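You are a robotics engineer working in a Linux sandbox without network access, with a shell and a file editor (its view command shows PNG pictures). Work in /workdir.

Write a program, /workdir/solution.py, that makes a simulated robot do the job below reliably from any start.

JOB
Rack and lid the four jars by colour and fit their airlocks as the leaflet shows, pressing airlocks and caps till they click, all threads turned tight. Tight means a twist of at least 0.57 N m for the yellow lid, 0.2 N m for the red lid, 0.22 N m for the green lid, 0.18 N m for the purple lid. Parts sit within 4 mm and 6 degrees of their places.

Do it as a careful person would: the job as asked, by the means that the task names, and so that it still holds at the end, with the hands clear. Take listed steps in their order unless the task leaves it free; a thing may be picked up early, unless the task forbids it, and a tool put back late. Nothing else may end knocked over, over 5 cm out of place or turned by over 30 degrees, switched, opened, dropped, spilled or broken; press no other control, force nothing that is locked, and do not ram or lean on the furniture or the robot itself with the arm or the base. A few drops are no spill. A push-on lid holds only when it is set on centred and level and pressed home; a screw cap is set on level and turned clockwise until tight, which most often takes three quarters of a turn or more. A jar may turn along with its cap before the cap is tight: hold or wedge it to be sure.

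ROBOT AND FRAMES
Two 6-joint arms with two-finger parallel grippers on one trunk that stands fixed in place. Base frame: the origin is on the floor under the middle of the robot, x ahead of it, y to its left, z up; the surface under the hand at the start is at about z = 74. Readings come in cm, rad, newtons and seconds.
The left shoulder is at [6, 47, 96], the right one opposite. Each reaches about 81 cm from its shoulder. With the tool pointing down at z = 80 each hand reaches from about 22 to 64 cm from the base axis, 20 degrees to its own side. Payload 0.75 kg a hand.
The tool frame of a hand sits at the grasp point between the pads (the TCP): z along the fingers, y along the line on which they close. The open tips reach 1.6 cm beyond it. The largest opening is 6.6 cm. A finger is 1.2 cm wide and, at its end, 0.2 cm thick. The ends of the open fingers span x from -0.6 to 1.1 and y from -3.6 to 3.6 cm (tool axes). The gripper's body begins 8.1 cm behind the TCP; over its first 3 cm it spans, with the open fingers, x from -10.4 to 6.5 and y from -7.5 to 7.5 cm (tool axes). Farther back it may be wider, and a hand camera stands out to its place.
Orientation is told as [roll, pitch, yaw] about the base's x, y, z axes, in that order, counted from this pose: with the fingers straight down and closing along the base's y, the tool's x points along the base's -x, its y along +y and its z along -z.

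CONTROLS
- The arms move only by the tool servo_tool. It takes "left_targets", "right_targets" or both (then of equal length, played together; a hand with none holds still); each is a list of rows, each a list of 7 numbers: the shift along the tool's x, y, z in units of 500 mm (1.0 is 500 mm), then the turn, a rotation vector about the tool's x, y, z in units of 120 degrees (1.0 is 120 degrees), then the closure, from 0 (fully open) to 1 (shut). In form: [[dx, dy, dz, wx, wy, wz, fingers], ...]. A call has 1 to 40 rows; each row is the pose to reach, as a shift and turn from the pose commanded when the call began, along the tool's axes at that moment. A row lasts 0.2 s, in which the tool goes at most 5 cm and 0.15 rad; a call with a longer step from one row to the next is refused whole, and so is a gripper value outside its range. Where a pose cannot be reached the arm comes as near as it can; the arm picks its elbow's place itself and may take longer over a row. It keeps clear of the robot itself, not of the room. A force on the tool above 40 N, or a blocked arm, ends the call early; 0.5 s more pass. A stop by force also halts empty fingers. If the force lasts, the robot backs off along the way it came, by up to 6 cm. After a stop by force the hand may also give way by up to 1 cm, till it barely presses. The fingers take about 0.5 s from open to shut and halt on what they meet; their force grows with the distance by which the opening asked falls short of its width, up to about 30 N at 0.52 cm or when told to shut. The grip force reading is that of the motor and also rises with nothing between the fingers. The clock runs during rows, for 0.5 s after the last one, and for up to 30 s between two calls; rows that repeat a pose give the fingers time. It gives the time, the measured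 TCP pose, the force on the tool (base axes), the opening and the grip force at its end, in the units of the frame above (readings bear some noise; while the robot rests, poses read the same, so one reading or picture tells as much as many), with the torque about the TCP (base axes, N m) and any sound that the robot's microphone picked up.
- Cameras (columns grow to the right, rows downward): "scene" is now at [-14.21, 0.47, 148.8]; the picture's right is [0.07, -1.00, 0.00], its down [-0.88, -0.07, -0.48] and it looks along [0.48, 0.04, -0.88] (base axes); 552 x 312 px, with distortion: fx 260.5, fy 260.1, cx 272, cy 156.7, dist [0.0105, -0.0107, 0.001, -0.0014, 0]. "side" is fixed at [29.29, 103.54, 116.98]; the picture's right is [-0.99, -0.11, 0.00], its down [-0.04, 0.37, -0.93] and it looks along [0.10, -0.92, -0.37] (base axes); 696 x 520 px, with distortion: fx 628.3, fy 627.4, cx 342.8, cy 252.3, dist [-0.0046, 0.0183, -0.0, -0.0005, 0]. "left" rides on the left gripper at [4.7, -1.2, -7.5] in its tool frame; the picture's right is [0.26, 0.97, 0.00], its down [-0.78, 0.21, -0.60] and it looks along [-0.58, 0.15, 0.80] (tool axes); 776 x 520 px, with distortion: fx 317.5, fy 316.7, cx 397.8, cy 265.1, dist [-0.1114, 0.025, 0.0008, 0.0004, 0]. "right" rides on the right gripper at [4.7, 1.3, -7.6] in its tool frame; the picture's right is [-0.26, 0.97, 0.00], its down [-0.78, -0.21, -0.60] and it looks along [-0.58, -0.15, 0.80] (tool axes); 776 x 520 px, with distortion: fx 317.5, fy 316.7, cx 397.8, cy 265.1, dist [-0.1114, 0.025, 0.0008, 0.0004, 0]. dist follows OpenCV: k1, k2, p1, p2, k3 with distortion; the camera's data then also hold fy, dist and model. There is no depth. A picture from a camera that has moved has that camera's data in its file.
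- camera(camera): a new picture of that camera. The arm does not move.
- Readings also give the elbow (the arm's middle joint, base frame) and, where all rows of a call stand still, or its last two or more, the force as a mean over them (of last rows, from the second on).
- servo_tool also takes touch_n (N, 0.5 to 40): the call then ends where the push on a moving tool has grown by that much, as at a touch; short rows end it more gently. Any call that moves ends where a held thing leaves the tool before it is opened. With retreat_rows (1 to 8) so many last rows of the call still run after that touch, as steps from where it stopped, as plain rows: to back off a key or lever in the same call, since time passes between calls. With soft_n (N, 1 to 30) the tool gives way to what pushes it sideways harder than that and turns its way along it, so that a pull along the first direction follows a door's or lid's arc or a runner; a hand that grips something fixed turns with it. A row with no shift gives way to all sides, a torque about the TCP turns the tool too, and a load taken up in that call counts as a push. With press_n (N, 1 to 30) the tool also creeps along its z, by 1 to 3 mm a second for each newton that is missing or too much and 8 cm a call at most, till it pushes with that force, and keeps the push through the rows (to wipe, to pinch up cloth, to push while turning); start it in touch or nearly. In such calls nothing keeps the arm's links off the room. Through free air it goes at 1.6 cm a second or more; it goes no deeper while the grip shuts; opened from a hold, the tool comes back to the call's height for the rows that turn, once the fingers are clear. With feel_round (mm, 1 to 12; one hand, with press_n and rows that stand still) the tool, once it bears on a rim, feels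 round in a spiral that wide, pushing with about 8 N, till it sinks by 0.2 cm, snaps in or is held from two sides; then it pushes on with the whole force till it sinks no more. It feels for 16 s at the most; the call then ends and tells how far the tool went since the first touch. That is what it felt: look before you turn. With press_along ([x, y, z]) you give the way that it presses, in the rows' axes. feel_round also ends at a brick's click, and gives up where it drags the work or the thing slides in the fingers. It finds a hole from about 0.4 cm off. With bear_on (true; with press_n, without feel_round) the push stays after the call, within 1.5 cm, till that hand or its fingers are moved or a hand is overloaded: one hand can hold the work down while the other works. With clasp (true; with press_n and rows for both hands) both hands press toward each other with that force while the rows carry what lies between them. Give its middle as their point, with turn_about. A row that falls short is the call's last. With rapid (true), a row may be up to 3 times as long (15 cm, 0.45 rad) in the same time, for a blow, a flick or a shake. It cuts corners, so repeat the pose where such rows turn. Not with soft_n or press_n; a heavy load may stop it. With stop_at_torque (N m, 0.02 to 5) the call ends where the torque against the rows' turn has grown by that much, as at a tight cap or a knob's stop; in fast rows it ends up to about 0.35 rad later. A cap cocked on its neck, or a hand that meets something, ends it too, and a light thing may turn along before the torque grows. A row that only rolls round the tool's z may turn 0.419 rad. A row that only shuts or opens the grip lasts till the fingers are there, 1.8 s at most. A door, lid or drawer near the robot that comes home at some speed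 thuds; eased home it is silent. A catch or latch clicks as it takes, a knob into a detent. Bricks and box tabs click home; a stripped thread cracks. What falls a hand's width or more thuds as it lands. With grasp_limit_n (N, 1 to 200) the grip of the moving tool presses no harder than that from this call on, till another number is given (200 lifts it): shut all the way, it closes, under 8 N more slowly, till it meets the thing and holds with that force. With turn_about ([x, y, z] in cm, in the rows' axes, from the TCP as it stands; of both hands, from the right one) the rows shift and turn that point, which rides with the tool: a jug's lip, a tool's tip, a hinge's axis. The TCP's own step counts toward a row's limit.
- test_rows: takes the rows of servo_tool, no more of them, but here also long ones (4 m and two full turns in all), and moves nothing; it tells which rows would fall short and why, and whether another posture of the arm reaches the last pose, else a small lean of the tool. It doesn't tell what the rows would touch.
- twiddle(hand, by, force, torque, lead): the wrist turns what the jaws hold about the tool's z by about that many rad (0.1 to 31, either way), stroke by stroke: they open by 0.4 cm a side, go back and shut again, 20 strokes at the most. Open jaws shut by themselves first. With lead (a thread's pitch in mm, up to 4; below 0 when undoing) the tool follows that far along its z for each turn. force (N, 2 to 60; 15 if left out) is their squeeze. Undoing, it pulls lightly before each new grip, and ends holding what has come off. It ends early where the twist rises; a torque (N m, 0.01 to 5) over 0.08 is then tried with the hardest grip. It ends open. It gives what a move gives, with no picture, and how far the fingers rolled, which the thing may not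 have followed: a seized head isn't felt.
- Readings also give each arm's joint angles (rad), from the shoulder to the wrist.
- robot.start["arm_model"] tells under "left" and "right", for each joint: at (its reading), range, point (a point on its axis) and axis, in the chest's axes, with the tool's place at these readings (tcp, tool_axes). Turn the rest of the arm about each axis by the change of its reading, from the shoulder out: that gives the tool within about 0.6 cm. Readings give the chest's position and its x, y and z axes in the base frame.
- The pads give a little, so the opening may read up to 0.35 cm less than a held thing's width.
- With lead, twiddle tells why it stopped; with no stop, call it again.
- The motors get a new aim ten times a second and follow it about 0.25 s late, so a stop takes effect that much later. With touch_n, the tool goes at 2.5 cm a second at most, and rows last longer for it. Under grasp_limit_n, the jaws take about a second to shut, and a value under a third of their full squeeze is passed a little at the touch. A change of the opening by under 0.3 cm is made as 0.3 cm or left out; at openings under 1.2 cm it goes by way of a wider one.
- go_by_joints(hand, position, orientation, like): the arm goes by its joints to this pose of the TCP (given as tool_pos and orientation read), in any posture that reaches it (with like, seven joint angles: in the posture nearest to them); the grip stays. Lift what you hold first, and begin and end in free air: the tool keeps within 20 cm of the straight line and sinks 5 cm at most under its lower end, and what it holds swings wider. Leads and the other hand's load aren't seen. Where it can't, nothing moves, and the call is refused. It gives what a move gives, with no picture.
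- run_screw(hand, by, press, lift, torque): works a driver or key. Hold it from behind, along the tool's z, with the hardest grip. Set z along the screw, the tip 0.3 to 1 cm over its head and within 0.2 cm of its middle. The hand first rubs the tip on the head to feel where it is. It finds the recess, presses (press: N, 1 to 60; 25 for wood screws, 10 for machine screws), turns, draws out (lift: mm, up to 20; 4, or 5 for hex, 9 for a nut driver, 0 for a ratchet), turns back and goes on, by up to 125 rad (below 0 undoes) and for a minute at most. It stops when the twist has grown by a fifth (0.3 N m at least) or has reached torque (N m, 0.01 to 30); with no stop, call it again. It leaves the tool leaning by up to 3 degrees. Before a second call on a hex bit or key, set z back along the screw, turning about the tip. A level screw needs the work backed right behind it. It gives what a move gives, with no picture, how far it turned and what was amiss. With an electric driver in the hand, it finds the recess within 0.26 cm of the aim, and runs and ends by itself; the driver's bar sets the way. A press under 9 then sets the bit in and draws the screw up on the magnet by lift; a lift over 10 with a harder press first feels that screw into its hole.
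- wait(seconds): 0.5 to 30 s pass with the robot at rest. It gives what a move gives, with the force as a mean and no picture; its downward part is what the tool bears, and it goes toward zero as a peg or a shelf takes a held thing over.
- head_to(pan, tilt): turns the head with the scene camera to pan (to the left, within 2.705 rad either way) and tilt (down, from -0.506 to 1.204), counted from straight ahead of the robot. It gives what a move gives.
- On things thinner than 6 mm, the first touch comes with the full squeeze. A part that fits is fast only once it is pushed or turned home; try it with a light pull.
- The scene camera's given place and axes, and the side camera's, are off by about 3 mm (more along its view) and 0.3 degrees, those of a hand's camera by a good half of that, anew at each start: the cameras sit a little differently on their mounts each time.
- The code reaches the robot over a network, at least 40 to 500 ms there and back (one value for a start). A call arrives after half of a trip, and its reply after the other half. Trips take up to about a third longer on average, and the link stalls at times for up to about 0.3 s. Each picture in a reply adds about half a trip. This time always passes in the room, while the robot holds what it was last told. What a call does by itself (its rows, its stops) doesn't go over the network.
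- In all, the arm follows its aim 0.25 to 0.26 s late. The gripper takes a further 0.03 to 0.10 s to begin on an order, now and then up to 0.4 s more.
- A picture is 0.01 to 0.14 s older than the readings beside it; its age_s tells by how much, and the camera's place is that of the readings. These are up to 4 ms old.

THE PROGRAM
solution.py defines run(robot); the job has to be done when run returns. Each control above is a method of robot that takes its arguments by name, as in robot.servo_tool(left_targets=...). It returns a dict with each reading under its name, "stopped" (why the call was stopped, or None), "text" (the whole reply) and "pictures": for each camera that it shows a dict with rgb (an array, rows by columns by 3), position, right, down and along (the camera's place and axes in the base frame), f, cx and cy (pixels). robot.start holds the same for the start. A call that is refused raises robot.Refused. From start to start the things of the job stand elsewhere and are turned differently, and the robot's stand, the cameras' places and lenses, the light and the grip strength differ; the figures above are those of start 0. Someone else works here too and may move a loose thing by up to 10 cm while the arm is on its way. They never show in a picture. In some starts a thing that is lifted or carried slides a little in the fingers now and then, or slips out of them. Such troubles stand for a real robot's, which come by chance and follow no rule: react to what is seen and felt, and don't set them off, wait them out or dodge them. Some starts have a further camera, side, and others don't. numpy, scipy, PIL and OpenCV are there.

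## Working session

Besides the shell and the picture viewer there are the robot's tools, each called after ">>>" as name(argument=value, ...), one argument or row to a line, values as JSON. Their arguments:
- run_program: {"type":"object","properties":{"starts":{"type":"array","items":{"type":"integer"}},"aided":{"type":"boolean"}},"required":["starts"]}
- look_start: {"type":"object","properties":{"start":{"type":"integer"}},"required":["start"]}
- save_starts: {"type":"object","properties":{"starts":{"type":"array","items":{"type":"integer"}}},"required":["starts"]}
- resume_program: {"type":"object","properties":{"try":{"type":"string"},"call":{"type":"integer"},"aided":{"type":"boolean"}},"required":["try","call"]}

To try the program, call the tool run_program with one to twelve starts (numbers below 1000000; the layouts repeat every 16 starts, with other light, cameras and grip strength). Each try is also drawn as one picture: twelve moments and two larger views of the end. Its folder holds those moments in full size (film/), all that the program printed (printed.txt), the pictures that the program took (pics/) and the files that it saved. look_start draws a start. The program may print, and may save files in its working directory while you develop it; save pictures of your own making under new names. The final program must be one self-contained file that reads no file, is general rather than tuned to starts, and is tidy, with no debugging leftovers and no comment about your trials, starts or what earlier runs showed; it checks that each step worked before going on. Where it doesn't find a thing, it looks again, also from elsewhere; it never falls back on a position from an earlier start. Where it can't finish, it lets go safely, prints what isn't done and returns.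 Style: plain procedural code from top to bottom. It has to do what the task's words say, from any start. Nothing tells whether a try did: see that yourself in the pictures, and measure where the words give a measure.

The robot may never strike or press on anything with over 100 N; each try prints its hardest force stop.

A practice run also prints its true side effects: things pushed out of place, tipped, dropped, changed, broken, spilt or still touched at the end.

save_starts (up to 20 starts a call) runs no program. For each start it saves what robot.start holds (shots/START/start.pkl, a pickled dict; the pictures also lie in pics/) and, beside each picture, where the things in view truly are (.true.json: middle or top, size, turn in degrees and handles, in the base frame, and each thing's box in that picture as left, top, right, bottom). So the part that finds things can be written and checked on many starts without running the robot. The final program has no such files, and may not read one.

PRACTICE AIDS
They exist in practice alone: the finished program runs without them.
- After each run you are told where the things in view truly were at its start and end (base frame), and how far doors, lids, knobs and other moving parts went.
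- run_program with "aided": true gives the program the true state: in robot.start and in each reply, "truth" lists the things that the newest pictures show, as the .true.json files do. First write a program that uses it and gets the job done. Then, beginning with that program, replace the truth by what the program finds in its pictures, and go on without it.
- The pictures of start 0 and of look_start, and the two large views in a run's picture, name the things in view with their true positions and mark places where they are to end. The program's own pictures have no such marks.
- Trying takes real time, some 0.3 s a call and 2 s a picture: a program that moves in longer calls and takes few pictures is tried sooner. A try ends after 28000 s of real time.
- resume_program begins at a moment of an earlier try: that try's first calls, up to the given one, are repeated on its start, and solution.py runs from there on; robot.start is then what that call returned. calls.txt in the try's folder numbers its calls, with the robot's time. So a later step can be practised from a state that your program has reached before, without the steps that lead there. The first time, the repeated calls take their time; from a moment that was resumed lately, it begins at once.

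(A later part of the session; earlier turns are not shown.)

```bash
cd /workdir && cat src/g_*.py src/h_*.py src/i_*.py
```

```text
# ---------------------------------------------------------------- keeping clear
# A hand is a set of balls: x, y, z in its tool frame, and radius.

BODY = np.array([[x, y, -9.6, 2.3] for x in (-1.5, 1.5) for y in (-6, -3, 0, 3, 6)]
                + [[5.4, y, -8.4, 2.0] for y in (-1.3, 1.3)]
                + [[0, 0, -13, 3.9], [0, 0, -16.5, 3.9], [0, 0, -20, 4.5], [-4.5, 0, -13.5, 2.6], [-8, 0, -12.8, 3.8]])
FINGER_SLICES = np.array([[1.7, 0.55, 0.0, 0.3], [0.7, 0.85, 0.1, 0.7], [-0.5, 1.2, 0.2, 1.2], [-2.0, 1.5, 0.35, 1.8],
                          [-3.6, 1.9, 0.5, 2.4], [-5.2, 2.4, 0.65, 3.1], [-7.0, 2.2, 0.75, 3.4]])
PLATFORM = {"drums": [], "boxes": [([-19.5, 0, 70], [40, 70, 13.3])]}
ENOUGH_ROOM = 2.5


def hand_balls(opening):
    fingers = [[0.3 + across * half, side * (opening / 2 + out), z, 0] for z, half, inner, outer in FINGER_SLICES
               for side in (-1, 1) for across, out in ((-1, inner), (1, inner), (-1, outer), (0, outer), (1, outer))]
    return np.vstack([fingers, BODY])


def surface_points(kind):
    angle = np.arange(12) * np.pi / 6
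    points = [np.c_[radius * np.cos(angle), radius * np.sin(angle), 0 * angle + z]
              for radius, low, high in SHAPES[kind]["drums"] for z in np.linspace(low, high, int((high - low) / 2) + 2)]
    for middle, half in SHAPES[kind]["boxes"]:
        points += [np.linspace(a, b, int(norm(b - a)) + 1) for z in (0.5 - half[2], half[2])
                   for a, b, _ in rectangle_sides(middle + z * UP, *half[:2])]
    return np.vstack(points)


def distance_to(solid, points):
    """How far points, given in a shape's own frame, lie outside it."""
    beyond = [abs(points - middle) - half for middle, half in solid["boxes"]]
    beyond += [np.stack([norm(points[..., :2]) - radius, abs(points[..., 2] - (low + high) / 2) - (high - low) / 2], -1)
               for radius, low, high in solid["drums"]]
    return np.min([norm(np.maximum(b, 0)) + np.minimum(b.max(-1), 0) for b in beyond], 0)


def room_around(points, radii, ignore=()):
    """For each set of balls, the least distance to the furniture and to the things at rest."""
    room = np.full(points.shape[:-1], ENOUGH_ROOM) + radii
    solids = [(SHAPES[thing["kind"]], thing["pose"]) for thing in known_things()
              if thing["name"] not in ignore and not hand_holding(thing)]
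    for solid, frame in solids + FURNITURE + [(PLATFORM, np.eye(4))]:
        reach = np.hypot(solid.get("radius", np.inf), solid.get("half", 0)) + room
        near = (abs(points[..., 1] - frame[1, 3]) < reach) & (abs(points[..., 0] - frame[0, 3]) < reach)
        if near.any():
            room[near] = np.minimum(room[near], distance_to(solid, to_inner(frame, points[near])))
    return (room - radii).min(-1)


def placed_balls(tools, balls):
    return balls[:, :3] @ np.swapaxes(tools[..., :3, :3], -1, -2) + tools[..., None, :3, 3]


def clearance(tools, balls, ignore=()):
    points = placed_balls(tools, balls)
    return np.minimum(room_around(points, balls[:, 3], ignore), (points[..., 2] - balls[:, 3]).min(-1) - TABLE_Z)


def laden_balls(hand):
    loads = [to_outer(inverse(ARM[hand]["tool"]) @ thing["pose"], surface_points(thing["kind"]))
             for thing in known_things() if hand_holding(thing) == hand]
    return np.vstack([hand_balls(ARM[hand]["opening"])] + [np.c_[load, np.zeros(len(load))] for load in loads])


def posture_cost(hand, tools):
    """How awkward each pose is for the arm; infinite where it can't be held."""
    angles = goal_angles(hand, tools)
    stretch = norm(tools[..., :3, 3] - 19.98 * tools[..., :3, 2] - SHOULDER[hand])
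    fold = angles[..., 4] - 0.6 * np.minimum(np.cos(angles[..., 5]), 0)
    fine = ((angles > JOINT_LOW + 0.22) & (angles < JOINT_HIGH - [0.1, 0.07, 0.1, 0.7, 0.2, 0.22])).all(-1)
    fine &= (angles[..., 4] > 0.36) & (stretch < 58.7) & (fold < 2.2)
    cost = (np.maximum(stretch - 51, 0) / 3.5) ** 2 + 2 * ramp(-angles[..., 4], -0.65, -0.36) + 0.06 * angles[..., 5] ** 2
    return np.where(fine, cost, np.inf)


def pointing(heading, tilt):
    """The tool's axes when it points down, leant by tilt toward the heading, its camera on the near side."""
    return turn([0, 0, heading]) @ turn([0, -tilt, 0]) @ TOOL_DOWN


def raised_angles(hand, tool, height):
    inward = unit((SHOULDER[hand] - tool[:3, 3]) * [1, 1, 0])
    tools = np.array([shifted(tool, (height - tool[2, 3]) * UP + inward * back) for back in range(25)])
    return goal_angles(hand, tools[np.argmax(posture_cost(hand, tools) < 5)])


def travel(hand, goal, speed=18.0):
    """Moves to the goal by the lowest route that keeps clear of everything."""
    tool, balls = ARM[hand]["tool"], laden_balls(hand)
    start, end = true_angles(hand), goal_angles(hand, goal)
    ends = np.array([tool, goal])
    heights = max(tool[2, 3], goal[2, 3]) + np.array([0, 3, 6, 10, 14, 19])
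    routes = [[start, end]] + [[start, raised_angles(hand, tool, z), raised_angles(hand, goal, z), end] for z in heights]
    room_at_ends, tried = clearance(ends, balls), []
    for stops in routes:
        if not np.isnan(stops).any():
            path = np.vstack([joint_path(hand, a, b, speed) for a, b in zip(stops, stops[1:])])
            tools = np.array([tool_at(hand, angles) for angles in np.r_[path, (path[1:] + path[:-1]) / 2]])
            wanted = (room_at_ends - 0.3 + 0.25 * norm(tools[:, None, :3, 3] - ends[:, :3, 3])).min(1)
            tried.append(((clearance(tools, balls) - np.minimum(wanted, 2.0)).min(), path))
            if tried[-1][0] >= 0:
                break
    margin, path = max(tried, key=lambda route: route[0], default=(-np.inf, None))
    return margin > -1.2 and follow({hand: path})


def park(hand):
    side = np.sign(SHOULDER[hand][1])
    spot = pose([28, 50 * side, 105], pointing(0, 0.1))
    return norm(ARM[hand]["tool"][:3, 3] - spot[:3, 3]) < 6 or travel(hand, spot, 22)


def go_to_see(hand, point, distance, slant=25, swing=0):
    """Puts the hand's camera so far from the point; it looks down at about this slant and swing, in degrees."""
    bearing = np.arctan2(*(point - SHOULDER[hand])[1::-1])
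    turns = np.array([[a, b] for a in range(-90, 91, 15) for b in range(-20, 51, 10)])
    spot = ARM[hand]["mount"][:3, 3] * [1, 0, 1] + distance * np.array([-0.28, 0, 0.96])
    tools = np.array([pose(point, pointing(bearing + a * DEG, b * DEG)) @ pose(-spot) for a, b in turns])
    cost = posture_cost(hand, tools) + (((turns - [swing, slant - 16]) / [25, 12]) ** 2).sum(1)
    cost += 40 * (ENOUGH_ROOM - clearance(tools, laden_balls(hand)))
    return cost.min() < 60 and park(OTHER[hand]) and travel(hand, tools[np.argmin(cost)])


# ---------------------------------------------------------------- looking and searching

VIEW_ANGLES = ((28, 0), (35, 55), (35, -55), (8, 0))


def refit(view, thing):
    """Tries to find a thing near where it was believed, after a nudge or a slip in the fingers."""
    steps = [np.zeros(6)]
    if thing["on"] in HANDS:
        across, closing, along = ARM[thing["on"]]["tool"][:3, :3].T
        lever = thing["pose"][:3, 3] - to_outer(ARM[thing["on"]]["tool"], [0.3, 0, 1])
        steps += [angle * np.r_[np.cross(closing, lever), closing] for angle in (-1.0, -0.6, -0.3, 0.3, 0.6, 1.0)]
        steps += [np.r_[0.7 * way, 0, 0, 0] for way in (across, -across, along, -UP)]
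    doubt = spread(1.0, 0.02, 0.001, 0.06) if thing["kind"] in CARRIERS else spread(0.6, 0.5, 0.15, 0.15)
    best = max((fit_alone(view, thing, nudged(thing["pose"], step), doubt, (22, 12, 6, 3)) for step in steps),
               key=lambda fit: fit["match"] * fit["share"] ** 0.3)
    if best["match"] > max(SURE_MATCH[thing["kind"]], thing["match"] + 0.1) and best["share"] > 0.6 * thing["share"]:
        set_thing(thing, best["pose"], doubt / 2, thing["on"])
        correct_belief(view, [thing])
        rate(view, thing)


def lose(thing):
    """Gives up the belief about a thing and about all that it carries."""
    for other in known_things():
        if other["on"] == thing["name"]:
            lose(other)
    thing.update(known=False, fitted=False, tight=False, on=None, local=thing["pose"])


def look(hand, roughly=False):
    """Takes a picture with the hand's camera and brings the belief up to date with it."""
    view = take_view(hand)
    if roughly:
        align_roughly(view)
    BELIEF["cov"][SLOTS[hand], SLOTS[hand]] += np.diag((0.01 * ARM_SPREAD) ** 2)
    things = [thing for thing in known_things()
              if norm(thing["pose"][:3, 3] - view["frame"][:3, 3]) < 36 + SHAPES[thing["kind"]]["radius"]]
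    for thing in things:
        loosen(thing, spread(0.02, 0, 0, 0.001) if thing["kind"] in CARRIERS
               else spread(0.02, 0.02, 0.003, 0.003) * (3 if thing["on"] in HANDS else 1))
    correct_belief(view, things)
    for thing in things:
        sure = SURE_MATCH[thing["kind"]]
        if rate(view, thing)["share"] > 0.25 and thing["match"] < sure:
            refit(view, thing)
        if thing["kind"] == "rack" and thing["share"] > 0.3 and thing["match"] < 0.5 * sure:
            find_carrier(view, thing, thing["pose"][1, 3] + np.arange(-12, 12, 0.8))
        elif thing["kind"] not in CARRIERS and thing["on"] is None:
            check_way_up(view, thing)
            if thing["share"] > 0.55 and thing["match"] < 0.55 * sure:
                lose(thing)
    find_parts(view)
    return view


def nearer_hand(point):
    return min(HANDS, key=lambda hand: norm(point - SHOULDER[hand]))


def look_at(point, turn_of_view=0, distance=26):
    hand = nearer_hand(point)
    return go_to_see(hand, point, distance, *VIEW_ANGLES[turn_of_view % len(VIEW_ANGLES)]) and look(hand)


def overview(pan=0.1, tilt=1.0):
    for hand in HANDS:
        park(hand)
    take_reading(ROBOT["robot"].head_to(pan=pan, tilt=tilt))
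    return take_view("scene")


def missing_parts(kinds):
    return [thing for thing in THINGS.values() if thing["kind"] in kinds and not thing["known"]]


def search(kinds):
    """Looks closely wherever the head's picture shows a missing part's colour, then all over the table."""
    scene = overview()
    holder, rack = THINGS["holder"]["pose"], THINGS["rack"]["pose"]
    sweep = [to_outer(holder, [x, 12, 1]) for x in (-5, 6)] + [to_outer(rack, [x, 3, 2]) for x in (-10, 10)]
    grid = ground_grid(np.arange(30, 75, 14), np.arange(-60, 80, 17), TABLE_Z + 2).reshape(-1, 3)
    visits = []
    while missing_parts(kinds) and len(visits) < 40:
        missing = missing_parts(kinds)
        hints = [point_at_height(scene, middle, TABLE_Z + (6 if thing["kind"] == "jar" else 2)) for thing in missing
                 for middle, _, _ in colour_patches(scene, unexplained(scene, thing), thing["kind"])[:3]]
        home = missing[0]["pose"] if missing[0]["pose"][2, 3] else THINGS["board" if missing[0]["colour"] in COLOURS else "holder"]["pose"]
        spots = [(point, 0) for point in hints] + [(home[:3, 3], 0.9)]
        spots += [(point, 1 + norm(point - home[:3, 3]) / 60) for point in sweep]
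        spots += [(point, 1.3 + norm(point - home[:3, 3]) / 60) for point in grid[table_margin(grid) > 3]]
        counts = [sum(norm(point - visit) < 5 for visit in visits) for point, _ in spots]
        choice = int(np.argmin([0.7 * count + delay for count, (_, delay) in zip(counts, spots)]))
        visits.append(spots[choice][0])
        look_at(visits[-1], counts[choice] + 3 * (choice > len(hints)))
    return not missing_parts(kinds)


def survey():
    """Finds the table and the rack, learns both arms' errors from views of the rack, and finds all parts."""
    for kind in CARRIERS:
        add_thing(kind, kind, "wood")
    for kind, colour in (("lid", None), ("jar", None), ("float", "blue"), ("cap", "white"), ("airlock", "clear")):
        for number, own in enumerate(COLOURS):
            add_thing(f"{kind} {number + 1}" if colour else f"{own} {kind}", kind, colour or own)
    rack = THINGS["rack"]
    for pan, tilt in ((0.1, 1.0), (0.4, 0.9), (-0.3, 0.9)):
        scene = overview(pan, tilt)
        find_carrier(scene, rack, np.arange(-30, 40, 0.8))
        if rack["known"]:
            break
    else:
        return False
    find_table(scene)
    for name, side in (("board", 1), ("holder", -1)):
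        find_carrier(scene, THINGS[name], rack["pose"][1, 3] + side * np.arange(20, 50, 0.8))
    for hand, side, board in (("right", 1, THINGS["holder"]), ("left", -1, THINGS["board"])):
        for slant, swing in ((25, 0), (35, 55), (15, -55)):
            go_to_see(hand, to_outer(rack["pose"], [6 * side, 0, 2]), 28, slant, swing)
            look(hand, roughly=True)
        for depth, slant, swing in ((-5, 20, 0), (11, 20, 25 * side)) if board["known"] else ():
            go_to_see(hand, to_outer(board["pose"], [3 * side, depth, 2]), 29, slant, swing)
            look(hand)
    if missing_parts(COLOUR_MIDDLE):
        search(COLOUR_MIDDLE)
    return True


def make_sure_of(thing):
    """Looks at a lying part from other sides till it is clear which end is its top."""
    for turn_of_view in (1, 2, 0, 3):
        if thing["known"] and thing["pose"][2, 2] < 0.6 and thing["way_up"] < 0.9:
            look_at(thing["pose"][:3, 3], turn_of_view, 23)


# ---------------------------------------------------------------- choosing grasps
# A grip is a height on the part's axis, how far beyond the TCP that point lies, and the width there.
# A hold is the tool's pose in the part's frame; it may be spun freely about the part's axis.
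# A place has the pose of the part in it and, unless it is flat ground, the thing whose mouth takes the part.

GRIPS = {"jar": [(4.6, 1.0, 4.4), (1.6, 0.6, 5.6)], "lid": [(0.15, 1.05, 5.2)], "cap": [(0.3, 1.15, 3.8)],
         "airlock": [(2.8, 0.9, 3.2), (1.0, 0.9, 3.2)], "float": [(0.6, 1.1, 2.15)]}
SLANTS = np.array([-135, -120, -105, -90, -70, -50, -30, -15, 0, 15, 25, 35, 45, 55, 70, 90, 105, 120, 135]) * DEG
SPINS = np.array([pose(0, turn(angle * UP)) for angle in np.arange(24) * 15 * DEG])
SEAT_DEPTH = {"jar": 2.6, "lid": 0.75, "airlock": 2.4, "float": 1.2, "cap": 0.93}
DETOUR = 12.0


def mouth_of(place):
    return to_outer(THINGS[place["on"]]["pose"], place["mouth"])


def seat_in(parent, kind, colour=None):
    mouth = [SOCKET_X[colour], SOCKET_Y, 1.8] if kind == "jar" else SHAPES[parent["kind"]]["half"] * UP
    place = {"on": parent["name"], "mouth": mouth}
    return dict(place, pose=pose(mouth_of(place) + (SHAPES[kind]["half"] - SEAT_DEPTH[kind]) * UP))


def part_on(parent, kind):
    return next((thing for thing in known_things() if thing["on"] == parent["name"] and thing["kind"] == kind), None)


def grasp_costs(hand, tools, opening, ignore):
    """How awkward and how cramped the hand is at each pose."""
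    cost = posture_cost(hand, tools) + (tools[..., 2, 1] / 0.35) ** 2 + 4 * ramp(tools[..., 2, 2], -0.9, -0.4) ** 2
    cost[(tools[..., 2, 2] > -0.45) | (abs(tools[..., 2, 1]) > 0.6)] = np.inf
    fine = np.isfinite(cost)
    if fine.any():
        balls = hand_balls(opening)
        room, room_above = (clearance(pose(rise * UP) @ tools[fine], balls, ignore) for rise in (0, 0.8))
        liftable = np.isfinite(posture_cost(hand, pose(4 * UP) @ tools[fine]))
        cramped = 3 * ramp(-room_above, -0.9, 0) ** 2 + 4 * ramp(-room, -0.4, 0) ** 2
        cost[fine] += np.where((room > 0.04) & liftable, cramped, np.inf)
    return cost


def sight_cost(hand, kind, holds):
    """How badly the hand's camera sees a part held like this go into its seat."""
    cameras = holds @ ARM[hand]["mount"]
    line = unit(-(SHAPES[kind]["half"] + 0.5) * UP - cameras[..., :3, 3])
    off_middle = np.arccos((line * cameras[..., :3, 2]).sum(-1)) / DEG
    slant = np.arctan2(-holds[..., 2, 0], -holds[..., 2, 2]) / DEG
    cost = ((slant - (20 if kind == "jar" else 28)) / 14) ** 2 + (kind != "jar") * (np.maximum(off_middle - 36, 0) / 3) ** 2
    return np.where((slant > -5) & (slant < 66) & ((kind != "jar") | (holds[..., 2, 3] > 4)), cost, np.inf)


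def costs_at(place, hand, thing, holds, opening):
    """For each hold, the least cost of the hand with the part in this place, and the tool's pose for it."""
    tools = place["pose"] @ SPINS @ holds[:, None]
    cost = grasp_costs(hand, tools, opening, (thing["name"], place["on"]))
    if "mouth" in place:
        cost += sight_cost(hand, thing["kind"], holds)[:, None]
    return cost.min(1), tools[np.arange(len(holds)), cost.argmin(1)]


def holds_for(grip, aside=0.0):
    return np.array([pose(grip[0] * UP, pointing(0, slant)) @ pose([-0.3, aside, -grip[1]]) for slant in SLANTS])


def all_costs_at(place, thing, gap=0.8, aside=0.0):
    """costs_at for each hand, grip and slant."""
    found = [[costs_at(place, hand, thing, holds_for(grip, aside), min(grip[2] + 2 * gap, FULL_OPENING))
              for grip in GRIPS[thing["kind"]]] for hand in HANDS]
    cost, tools = (np.array([[pair[i] for pair in row] for row in found]) for i in (0, 1))
    if thing["kind"] == "jar" and place["pose"][2, 2] < 0.8:
        cost[:, 0] = np.inf
    return cost, tools


def free_spots(thing):
    """A few roomy, flat spots: handy for the left arm, for the right one, and for both."""
    grid = ground_grid(np.arange(28, 60, 1.5), np.arange(-60, 70, 1.5), TABLE_Z).reshape(-1, 3)
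    grid = grid[table_margin(grid) > 8]
    size = max(SHAPES[thing["kind"]]["half"], SHAPES[thing["kind"]]["radius"])
    for board in known_things():
        if board["kind"] in ("board", "holder"):
            grid[(abs(to_inner(board["pose"], grid)[:, :2]) < np.array([11.7, 12.9]) - size - 1).all(1), 2] += 1
    circle, ignore = np.array(leaning_axes(90 * DEG, 16)), (thing["name"],)
    clear = [room_around(grid[:, None] + radius * circle + 0.9 * UP, 0, ignore) > 0.8 for radius in np.arange(0, size + 6, 1.0)]
    room = np.cumprod(clear, 0).sum(0) - 1 - size
    left, right = (norm((grid - SHOULDER[hand])[:, :2]) for hand in HANDS)
    spots = []
    for cost in [abs(left - 38) + 0.15 * right, abs(right - 38) + 0.15 * left] + [np.maximum(left, right)] * 3:
        cost = np.where(room >= 1, cost - 2.5 * room, np.inf)
        for spot in spots:
            cost[norm(grid - spot) < 5] = np.inf
        if np.isfinite(cost.min()):
            spots.append(grid[np.argmin(cost)])
    return spots


def stopovers(thing, goal):
    """Places where the part can be put down to be taken anew."""
    kind = thing["kind"]
    places = [{"on": None, "pose": pose(spot + resting_height(kind, axis) * UP, turn_onto(UP, axis))}
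              for spot in free_spots(thing) for axis in [UP] * (kind != "airlock") + leaning_axes(90 * DEG, 8)]
    if kind == "airlock":
        lids = [lid for lid in known_things() if lid["tight"] and lid["name"] != goal["on"]]
        places += [seat_in(lid, kind) for lid in lids if (part_on(lid, kind) or thing) is thing]
    return places


def routes_to(thing, goal):
    """The stopovers with the cost from each on to the goal, and the cost to the goal from each grasp."""
    places = stopovers(thing, goal)
    direct = onward = all_costs_at(goal, thing, 0.5)[0]
    costs = [all_costs_at(place, thing)[0] for place in places]
    for _ in range(3):
        for place, cost in zip(places, costs):
            place["onward"] = DETOUR + 4 * (place["pose"][2, 2] < 0.5) + (cost + onward).min()
        onward = np.min([direct] + [place["onward"] + cost for place, cost in zip(places, costs)], 0)
    return places, onward


def best_grasp(thing, onward):
    """The best way to take a part. One that lies in a tight spot is taken off centre, and rolls."""
    options = []
    lying = abs(thing["pose"][2, 2]) < 0.4
    for gap, aside, extra in [(1.0, 0, 0), (0.55, 0, 2)] + lying * [(0.7, a, 9 * abs(a)) for a in (-1.2, -0.6, 0.6, 1.2)]:
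        cost, tools = all_costs_at({"on": None, "pose": thing["pose"]}, thing, gap, aside)
        cost = cost + extra + onward + thing.get("failures", 0)
        index = np.unravel_index(np.argmin(cost), cost.shape)
        width = GRIPS[thing["kind"]][index[1]][2]
        options.append({"cost": cost[index], "index": index, "hand": HANDS[index[0]], "width": width,
                        "opening": min(width + 2 * gap, FULL_OPENING), "hold": inverse(thing["pose"]) @ tools[index]})
    return min(options, key=lambda option: option["cost"])


def best_place(hand, thing, goal, places):
    """Where to take the held part, as it really sits in the fingers, and the tool's pose there."""
    options = []
    for place in [goal] + places:
        cost, tools = costs_at(place, hand, thing, inverse(thing["local"])[None], ARM[hand]["opening"] + 1)
        options.append((cost[0] + place.get("onward", 0), place, tools[0]))
    return min(options, key=lambda option: option[0])
```

```bash
cd /workdir && cat src/j_*.py
```

```text
# ---------------------------------------------------------------- taking and putting

TIGHT = {"yellow": 0.57, "red": 0.2, "green": 0.22, "purple": 0.18}
WRIST_FRICTION = 0.07


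def holds_still(hand, thing):
    """Whether the part is still between the fingers; if it is not, the belief about it is given up."""
    if ARM[hand]["opening"] > min(grip[2] for grip in GRIPS[thing["kind"]]) - 0.7:
        return True
    lose(thing)
    return False


def shut_on(hand, thing):
    """Closes the fingers; a round part then lies midway between them and square to them."""
    set_opening(hand, 0)
    local = inverse(ARM[hand]["tool"]) @ thing["pose"]
    local = pose(local[:3, 3] * [1, 0, 1], turn_onto(local[:3, 2], local[:3, 2] * [1, 0, 1]) @ local[:3, :3])
    set_thing(thing, ARM[hand]["tool"] @ local, np.array([0.25, 0.12, 0.25, 0.04, 0.1, 0.04]), hand)
    return holds_still(hand, thing)


def way_out(tool):
    """The direction nearest to up in which the fingers slide off a part."""
    return unit(UP - tool[:3, 1] * tool[2, 1])


def back_off(hand, tool):
    """A pose over this one from which the camera has a good view of what was between the fingers."""
    choices = np.array([shifted(tool, up * way_out(tool) - back * tool[:3, 2]) for up, back in ((3, 4), (5, 1), (4, 0))])
    room = clearance(choices, hand_balls(FULL_OPENING))
    return choices[np.argmin(np.minimum(posture_cost(hand, choices), 99) / 4 + np.arange(3) - 6 * np.minimum(room, 1.2))]


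def let_go(hand, thing, on=None):
    """Opens the fingers a little, rises off the part and looks at it."""
    set_opening(hand, min(ARM[hand]["opening"] + 1.3, FULL_OPENING))
    set_thing(thing, thing["pose"], spread(0.25, 0.25, 0.08, 0.08), on)
    ARM[hand].update(push=0.0, bound=False)
    tool = ARM[hand]["tool"]
    above = shifted(tool, 2.5 * way_out(tool))
    follow({hand: np.r_[line_path(hand, tool, above, 5), line_path(hand, above, back_off(hand, tool), 10)]})


def pick(thing, onward):
    """Takes the part by its best grasp and lifts it. Returns the hand, or None if it has to be tried anew."""
    for _ in range(3):
        grasp = best_grasp(thing, onward)
        hand, planned = grasp["hand"], thing["pose"]
        if not np.isfinite(grasp["cost"]):
            return None
        thing.setdefault("failures", np.zeros(onward.shape))[grasp["index"]] += 2
        ARM[hand]["closure"] = 0.0
        if not (park(OTHER[hand]) and travel(hand, back_off(hand, planned @ grasp["hold"]))):
            return None
        look(hand)
        change = step_between(planned, thing["pose"])
        if not thing["known"] or (norm(change[:3]) < 0.5 and norm(change[3:]) < 0.12):
            break
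    ARM[hand]["closure"] = 1 - grasp["opening"] / FULL_OPENING
    for rise in (2.8, 0):
        target = thing["pose"] @ grasp["hold"]
        if not thing["known"] or norm(step_between(planned, thing["pose"]) * [1, 1, 1, 4, 4, 4]) > 1.5:
            go_straight(hand, back_off(hand, planned @ grasp["hold"]))
            return None
        if not rise:
            settle(hand, shifted(target, 2.5 * way_out(target)), 0.2, 1)
        go_straight(hand, shifted(target, rise * way_out(target)), 8 if rise else 4)
        look(hand)
    held = False
    if thing["known"] and norm(thing["pose"][:3, 3] - planned[:3, 3]) < 2:
        settle(hand, shifted(target, (thing["pose"] @ grasp["hold"] - target)[:3, 3]), 0.15, 1)
        held = shut_on(hand, thing) and ARM[hand]["opening"] < grasp["width"] + 0.4
    if not held:
        set_opening(hand, grasp["opening"])
        lose(thing)
    tool = ARM[hand]["tool"]
    go_straight(hand, shifted(tool, 4 * UP), 6) or go_straight(hand, shifted(tool, 3 * UP), 6)
    look(hand)
    return hand if held and holds_still(hand, thing) else None


def tool_for(thing, middle, axis=UP):
    """The tool's pose that puts the held part's middle and axis there."""
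    frame = thing["pose"]
    return pose(middle, turn_onto(frame[:3, 2], axis) @ frame[:3, :3]) @ inverse(frame) @ ARM[hand_holding(thing)]["tool"]


def lay_down(hand, thing, place):
    """Lowers the part till it rests on flat ground."""
    middle, axis = place["pose"][:3, 3], place["pose"][:3, 2]
    go_straight(hand, tool_for(thing, middle + 1.0 * UP, axis))
    look(hand)
    if holds_still(hand, thing):
        go_straight(hand, tool_for(thing, middle - 0.15 * UP, axis), 3, 2)
    return holds_still(hand, thing)


def depth_in(thing, place):
    return mouth_of(place)[2] + SHAPES[thing["kind"]]["half"] - thing["pose"][2, 3]


def tool_at_depth(thing, place, depth, aside=0):
    return tool_for(thing, mouth_of(place) + aside + (SHAPES[thing["kind"]]["half"] - depth) * UP)


def enter(hand, thing, place, gripped=None):
    """Lowers the part into the mouth. If it comes to rest on the rim, lifts it and aims anew."""
    aim, enough = {"jar": (2.6, 1.8), "lid": (1.0, 0.55), "airlock": (1.9, 1.4), "float": (1.2, 0.7),
                   "cap": (0.8, 0.4)}[thing["kind"]]
    for attempt, aside in enumerate([0, 0] + [0.13 * way for way in leaning_axes(90 * DEG, 5)]):
        for gap in (0.7,) if attempt else (1.4, 0.6):
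            if not (holds_still(hand, gripped or thing) and go_straight(hand, tool_at_depth(thing, place, -gap), 5)):
                return False
            look(hand)
        if not holds_still(hand, gripped or thing):
            return False
        settle(hand, tool_at_depth(thing, place, -0.35, aside), 0.07)
        for depth in (0.9, aim) if aim > 1.5 else (aim,):
            go_straight(hand, tool_at_depth(thing, place, depth, aside), 2.5, 2)
            if depth_in(thing, place) < 0.4:
                break
        loosen(gripped or thing, spread(0.1, 0.1, 0.05, 0.05))
        look(hand)
        if not holds_still(hand, gripped or thing):
            return False
        if depth_in(thing, place) > enough and thing["pose"][2, 2] > np.cos(8 * DEG):
            return True
        go_straight(hand, shifted(ARM[hand]["tool"], (max(depth_in(thing, place), 0) + 0.6) * UP), 4)
        if thing["kind"] != "jar":
            loosen(THINGS[place["on"]], spread(0.1, 0.03, 0.01))
    return False


def press_home(hand, thing, place):
    """Pushes harder and harder till the part clicks."""
    for push in (12, 18, 24, 29, 33):
        if "snap" not in ROBOT["heard"]:
            go_straight(hand, ARM[hand]["tool"], 2, 5, push)
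    go_straight(hand, ARM[hand]["tool"], 2, 3, 2)
    return "snap" in ROBOT["heard"]


def sits_in(view, thing, place, depth):
    """Whether the picture shows the part upright in the mouth, and that deep."""
    off = thing["pose"][:3, 3] - mouth_of(place)
    return (rate(view, thing)["match"] > 0.6 * SURE_MATCH[thing["kind"]] and norm(off[:2]) < 0.5
            and abs(depth_in(thing, place) - depth) < 0.35 and thing["pose"][2, 2] > np.cos(7 * DEG))


def float_is_in(hand, thing, place):
    """Whether the float has sunk into its airlock: it shows in the mouth but doesn't stand out of it."""
    set_thing(thing, pose(mouth_of(place) - 3.05 * UP), spread(0.1, 0.05, 0.01), place["on"])
    view = look(hand)
    for rise in (0.3, 1.2):
        stuck = fit_alone(view, thing, pose(mouth_of(place) + rise * UP), spread(0.3, 0.5, 0.15), (14, 7, 3))
        if stuck["match"] > 0.7 and stuck["pose"][2, 3] > mouth_of(place)[2] - 1:
            set_thing(thing, stuck["pose"], spread(0.2, 0.2, 0.05))
            return False
    red, blue = chroma(sample(view["rgb"], project(view, mouth_of(place) - np.c_[[1.35, 2, 2.6]] * UP)))
    return (blue - red).max() > 0.1


def put(hand, thing, place, tool, for_good):
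    """Carries the part to a place and leaves it there. True if it is seen to sit in that place's mouth."""
    kind = thing["kind"]
    hover = shifted(tool, (SEAT_DEPTH[kind] * ("mouth" in place) + 2.5) * UP)
    if not travel(hand, hover if np.isfinite(posture_cost(hand, hover)) else shifted(tool, 4 * UP)):
        return False
    held_as = thing["local"]
    look(hand)
    if not holds_still(hand, thing) or angle_between(held_as[:3, 2], thing["local"][:3, 2]) > 8 * DEG:
        return False
    if "mouth" not in place:
        if lay_down(hand, thing, place):
            let_go(hand, thing)
            thing.pop("failures", None)
            look(hand)
        return False
    ROBOT["heard"] = ""
    if not enter(hand, thing, place):
        place["onward"] = place.get("onward", 0) + 100
        return False
    clicked = kind in ("airlock", "cap") and for_good and press_home(hand, thing, place)
    let_go(hand, thing, place["on"])
    thing.pop("failures", None)
    if kind == "jar":
        set_thing(thing, pose(mouth_of(place) + 2.9 * UP), spread(0.12, 0.02, 0.005), "rack")
    sits = float_is_in(hand, thing, place) if kind == "float" else sits_in(look(hand), thing, place, SEAT_DEPTH[kind])
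    thing["fitted"] = for_good and (clicked if kind in ("airlock", "cap") else sits)
    if for_good and not thing["fitted"]:
        set_thing(thing, thing["pose"], spread(0.3, 0.3, 0.1, 0.1))
    return thing["fitted"]


def bring(thing, goal, places, onward):
    """Takes the part and puts it in its seat or, if that can't be done with this grasp, down on the way."""
    hand = pick(thing, onward)
    for _ in range(5):
        if hand and thing["on"] == hand and holds_still(hand, thing):
            cost, place, tool = best_place(hand, thing, goal, places)
            if np.isfinite(cost):
                put(hand, thing, place, tool, place is goal)
    if hand and thing["on"] == hand:
        set_aside(hand, thing)


def set_aside(hand, thing):
    """Puts the held part down on the nearest free spot, as it is."""
    axis = thing["pose"][:3, 2]
    for spot in sorted(free_spots(thing), key=lambda spot: norm(spot - SHOULDER[hand])):
        place = {"pose": pose(spot + resting_height(thing["kind"], axis) * UP, thing["pose"][:3, :3])}
        if travel(hand, tool_for(thing, place["pose"][:3, 3] + 3 * UP, axis)):
            lay_down(hand, thing, place)
            break
    let_go(hand, thing)
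    look(hand)


def open_seats(kind):
    """The seats that are ready for a part of this kind, each with the parts that could go there."""
    seats = []
    for colour in COLOURS[::-1] if kind in ("jar", "lid") else COLOURS:
        jar, lid = THINGS[colour + " jar"], THINGS[colour + " lid"]
        airlock = part_on(lid, "airlock")
        if next_step(colour) == kind:
            parent = {"jar": THINGS["rack"], "lid": jar, "airlock": lid}.get(kind, airlock)
            parts = [thing for thing in known_things() if thing["kind"] == kind and not thing["fitted"]
                     and thing["colour"] not in set(COLOURS) - {colour}]
            seats.append((seat_in(parent, kind, colour), [airlock] if kind == "airlock" and airlock else parts))
    return seats


def next_step(colour):
    """What this jar needs next; None when it is complete."""
    lid = THINGS[colour + " lid"]
    if not THINGS[colour + " jar"]["fitted"]:
        return "jar"
    if not lid["tight"]:
        return "turn" if lid["fitted"] else "lid"
    airlock = part_on(lid, "airlock")
    for kind in ("airlock", "float", "cap"):
        part = airlock if kind == "airlock" else part_on(airlock, kind)
        if not (part and part["fitted"]):
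            return kind
    return None


def fit_all(kind):
    """Fits the parts of one kind, the easiest first."""
    searches = 0
    for _ in range(24):
        if open_seats(kind) and missing_parts([kind]) and searches < 2:
            searches += not search([kind])
        options = []
        for rank, (goal, parts) in enumerate(open_seats(kind)):
            if parts and (not options or min(options)[0] > (DETOUR if kind in ("jar", "lid") else 99)):
                places, onward = routes_to(parts[0], goal)
                options += [(best_grasp(part, onward)["cost"] + 8 * rank, rank, part["name"], goal, places, onward)
                            for part in parts]
        if not options or not np.isfinite(min(options)[0]):
            return
        _, _, name, goal, places, onward = min(options)
        make_sure_of(THINGS[name])
        if THINGS[name]["known"]:
            bring(THINGS[name], goal, places, onward)


# ---------------------------------------------------------------- screwing

def twist_felt(hand):
    return -np.dot(ROBOT["reading"][hand + "_wrist_torque"], ARM[hand]["tool"][:3, 2]) - WRIST_FRICTION


def upright_tool(hand, middle, roll):
    """The pose in which the tool holds a lid from straight above, with the wrist rolled so far."""
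    tool = pose(middle + 1.15 * UP, TOOL_DOWN)
    return tool @ pose(0, turn((roll - goal_angles(hand, tool)[5]) * UP)) @ pose([-0.1, 0, 0])


def roll_about(hand, tool, point, by, push):
    count = int(abs(by) / 0.13) + 2
    turns = np.outer(np.arange(1, count + 1) / count * by, tool[:3, 2])
    return follow({hand: goal_angles(hand, np.array([turned_about(tool, point, vector) for vector in turns]))}, 1, push)


def tighten_with_both_hands(hand, jar, lid):
    """Lifts the jar by its lid, has the other hand hold it, turns the lid tight and racks the jar again."""
    helper, side, wanted = OTHER[hand], np.sign(SHOULDER[hand][1]), TIGHT[lid["colour"]]
    home = ARM[hand]["tool"]
    set_thing(jar, lid["pose"] @ pose(-5.2 * UP), spread(0.05, 0.1, 0.01), lid["name"])
    go_straight(hand, shifted(home, 4 * UP), 5)
    look(hand)
    twist = 0.0
    if jar["match"] > 0.3 or jar["share"] < 0.1:
        travel(hand, pose([37, 3 * side, 102], pointing(-90 * DEG * side, 33 * DEG)))
        ARM[helper]["closure"] = 0.0
        for back in (9, 5, 0):
            if holds_still(hand, lid):
                axes = turn_onto(-ARM[hand]["tool"][:3, 2], jar["pose"][:3, 2]) @ pointing(90 * DEG * side, 47 * DEG)
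                grasp = pose(to_outer(jar["pose"], [0, 0, -1.8]), axes) @ pose([-0.3, 0, -0.4 - back])
                (travel if back == 9 else go_straight)(helper, grasp, 18 if back == 9 else 5)
                look(helper)
        if holds_still(hand, lid):
            set_opening(helper, 0)
            ARM[helper]["bound"] = True
            for _ in range(40):
                if twist < wanted + 0.15 and ARM[helper]["opening"] > 4.8:
                    step = np.clip((wanted + 0.22 - twist) / 25, 0.006, 0.03)
                    send_commands({hand: [ARM[hand]["command"] @ pose(0, turn(step * UP))] * 2})
                    twist = twist_felt(hand)
            send_commands({hand: [ARM[hand]["command"] @ pose(0, turn(-twist / 25 * UP))] * 2})
        set_opening(helper, FULL_OPENING)
        ARM[helper]["bound"] = False
        go_straight(helper, ARM[helper]["tool"] @ pose([0, 0, -9]))
        park(helper)
    socket = seat_in(THINGS["rack"], "jar", jar["colour"])
    racked = holds_still(hand, lid) and travel(hand, shifted(home, 4.5 * UP)) and enter(hand, jar, socket, lid)
    if racked:
        set_thing(jar, pose(mouth_of(socket) + 2.9 * UP), spread(0.12, 0.02, 0.005), "rack")
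    return twist * racked


def screw_tight(colour):
    """Turns the lid down in strokes; pressed into the rack, the jar resists enough for a light twist."""
    jar, lid, wanted = THINGS[colour + " jar"], THINGS[colour + " lid"], TIGHT[colour] + 0.05
    hand, neck = nearer_hand(lid["pose"][:3, 3]), seat_in(jar, "lid")
    park(OTHER[hand])
    for start, by in ((-2.6, 5.2), (-2.6, 4.4), (-0.9, 0.9), (-2.6, 2.6), (-2.6, 2.6)):
        ARM[hand]["closure"] = 0.0
        travel(hand, shifted(upright_tool(hand, lid["pose"][:3, 3], start), 2.6 * UP))
        view = look(hand)
        if not sits_in(view, lid, neck, 0.85) and not sits_in(view, lid, neck, 1.2):
            lid["fitted"] = False
            set_thing(lid, lid["pose"], spread(0.3, 0.3, 0.1, 0.1))
            return
        middle = lid["pose"][:3, 3]
        tool = upright_tool(hand, middle, start)
        go_straight(hand, tool, 4)
        settle(hand, tool, 0.1, 2)
        if not shut_on(hand, lid):
            go_straight(hand, shifted(tool, 4 * UP))
            return
        ARM[hand]["bound"] = True
        go_straight(hand, tool, 2, 3, 8)
        roll_about(hand, tool, middle, by, 10)
        twist = 0.0
        if by < 4:
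            go_straight(hand, ARM[hand]["tool"], 2, 3, 26)
            twists = [roll_about(hand, ARM[hand]["tool"], middle, 0.15, 26) * twist_felt(hand) for _ in range(3)]
            twist = np.median(twists)
            go_straight(hand, ARM[hand]["tool"], 2, 3, 2)
            if 0.12 < twist < wanted:
                twist = tighten_with_both_hands(hand, jar, lid)
        if not lid["known"]:
            return
        go_straight(hand, ARM[hand]["tool"], 2, 3, 2)
        let_go(hand, lid, jar["name"])
        if twist >= wanted:
            go_to_see(hand, lid["pose"][:3, 3], 16, 45)
            lid["tight"] = sits_in(look(hand), lid, neck, 1.35)
            if lid["tight"]:
                return


# ---------------------------------------------------------------- sliding the rack

def working_pose():
    """Where the rack should stand so that a hand can reach straight down on each jar."""
    rack, outline = THINGS["rack"]["pose"], surface_points("rack")
    options = []
    for x in np.arange(31.0, max(rack[0, 3], 31.5)):
        for y in rack[1, 3] + np.arange(-2.0, 2.1):
            frame = pose([x, y, rack[2, 3]], turn(-90 * DEG * UP))
            sockets = to_outer(frame, [[along, SOCKET_Y, 0] for along in SOCKET_X.values()])
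            reach = np.min([norm((sockets - SHOULDER[hand])[:, :2]) for hand in HANDS], 0).max()
            sweep = np.array([to_outer(nudged(rack, share * step_between(rack, frame)), outline) for share in (0.3, 0.65, 1)])
            room = min(room_around(sweep, 0, ("rack",)).min(), table_margin(sweep).min())
            options.append((max(reach, 51) + 0.1 * y - 0.05 * x - 5 * min(room, 1.5), frame))
    return min(options, key=lambda option: option[0])[1]


def slide_rack(goal, spots, way):
    """Slides the rack with both hands' shut fingertips, which bear on these spots of it, toward its y or back."""
    rack, balls, holds = THINGS["rack"], hand_balls(0.7), {}
    leans = np.array([pointing(heading, tilt) for heading in np.arange(24) * 15 * DEG for tilt in np.arange(-30, 41, 10) * DEG])
    for hand, spot in spots.items():
        tips = np.array([pose(spot, rack["pose"][:3, :3].T @ lean) @ pose([-0.3, 0, -1.2]) for lean in leans])
        before = rack["pose"] @ pose([0, -1.5 * way, 0]) @ tips
        cost = posture_cost(hand, before) + posture_cost(hand, pose(4 * UP) @ before) + posture_cost(hand, goal @ tips)
        cost += 20 * tips[:, 2, 2] - 12 * sum(np.minimum(clearance(tools, balls, ("rack",)), 1.0)
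                                             for tools in (before, pose(4 * UP) @ before, rack["pose"] @ tips))
        holds[hand] = tips[np.argmin(cost)]
        ARM[hand]["closure"] = 0.9
        if not (np.isfinite(cost.min()) and travel(hand, shifted(before[np.argmin(cost)], 4 * UP))):
            return
        look(hand)
    clear, lifted = pose([0, -1.5 * way, 0]), pose([0, -1.5 * way, 5])
    for frames, speed in (((rack["pose"] @ clear,), 5), ((rack["pose"], goal), 4), ((goal @ clear, goal @ lifted), 6)):
        paths = {hand: [] for hand in holds}
        starts = {hand: ARM[hand]["tool"] for hand in holds}
        for frame in frames:
            steps = {hand: step_between(starts[hand], frame @ holds[hand]) for hand in holds}
            count = int(max(norm(step[:3]) for step in steps.values()) / (0.2 * speed)) + 1
            for hand, step in steps.items():
                paths[hand] += [goal_angles(hand, nudged(starts[hand], step * (i + 1) / count)) for i in range(count)]
                starts[hand] = frame @ holds[hand]
        follow(paths)
    set_thing(rack, goal, spread(0.8, 0.02, 0.001, 0.05))
    for hand in holds:
        ARM[hand]["closure"] = 0.0
    find_carrier(overview(), rack, goal[1, 3] + np.arange(-8, 8, 0.8))
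    look_at(to_outer(rack["pose"], [-13, 0, 2]))


def is_near(frame, goal, within):
    step = step_between(frame, goal)
    return abs(step[0]) + 13.5 * abs(step[5]) < within and abs(step[1]) < 3.5


def draw_rack_near():
    """Hooks into the end holes and pulls the empty rack into both arms' reach."""
    for _ in range(3):
        goal = working_pose()
        if not is_near(THINGS["rack"]["pose"], goal, 1.6):
            slide_rack(goal, {"left": [-13.5, -1.75, 1.0], "right": [13.5, -1.75, 1.0]}, -1)


def push_rack_back(home):
    for _ in range(3):
        if not is_near(THINGS["rack"]["pose"], home, 3.5) and THINGS["rack"]["pose"][0, 3] < home[0, 3] - 2:
            slide_rack(home, {"left": [-16, -5.5, 0.8], "right": [16, -5.5, 0.8]}, 1)


# ---------------------------------------------------------------- the job

def assemble():
    if not survey():
        print("Not done: the rack was not found.")
        return
    home = THINGS["rack"]["pose"]
    draw_rack_near()
    for _ in range(3):
        fit_all("jar")
        for _ in range(3):
            fit_all("lid")
            for colour in COLOURS:
                if next_step(colour) == "turn":
                    screw_tight(colour)
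        for kind in ("airlock", "float", "cap"):
            fit_all(kind)
    push_rack_back(home)
    for colour in COLOURS:
        if next_step(colour):
            print(f"Not done: the {colour} jar, from its step '{next_step(colour)}' on.")


def run(robot):
    begin(robot)
    assemble()
    for hand in HANDS:
        park(hand)
```

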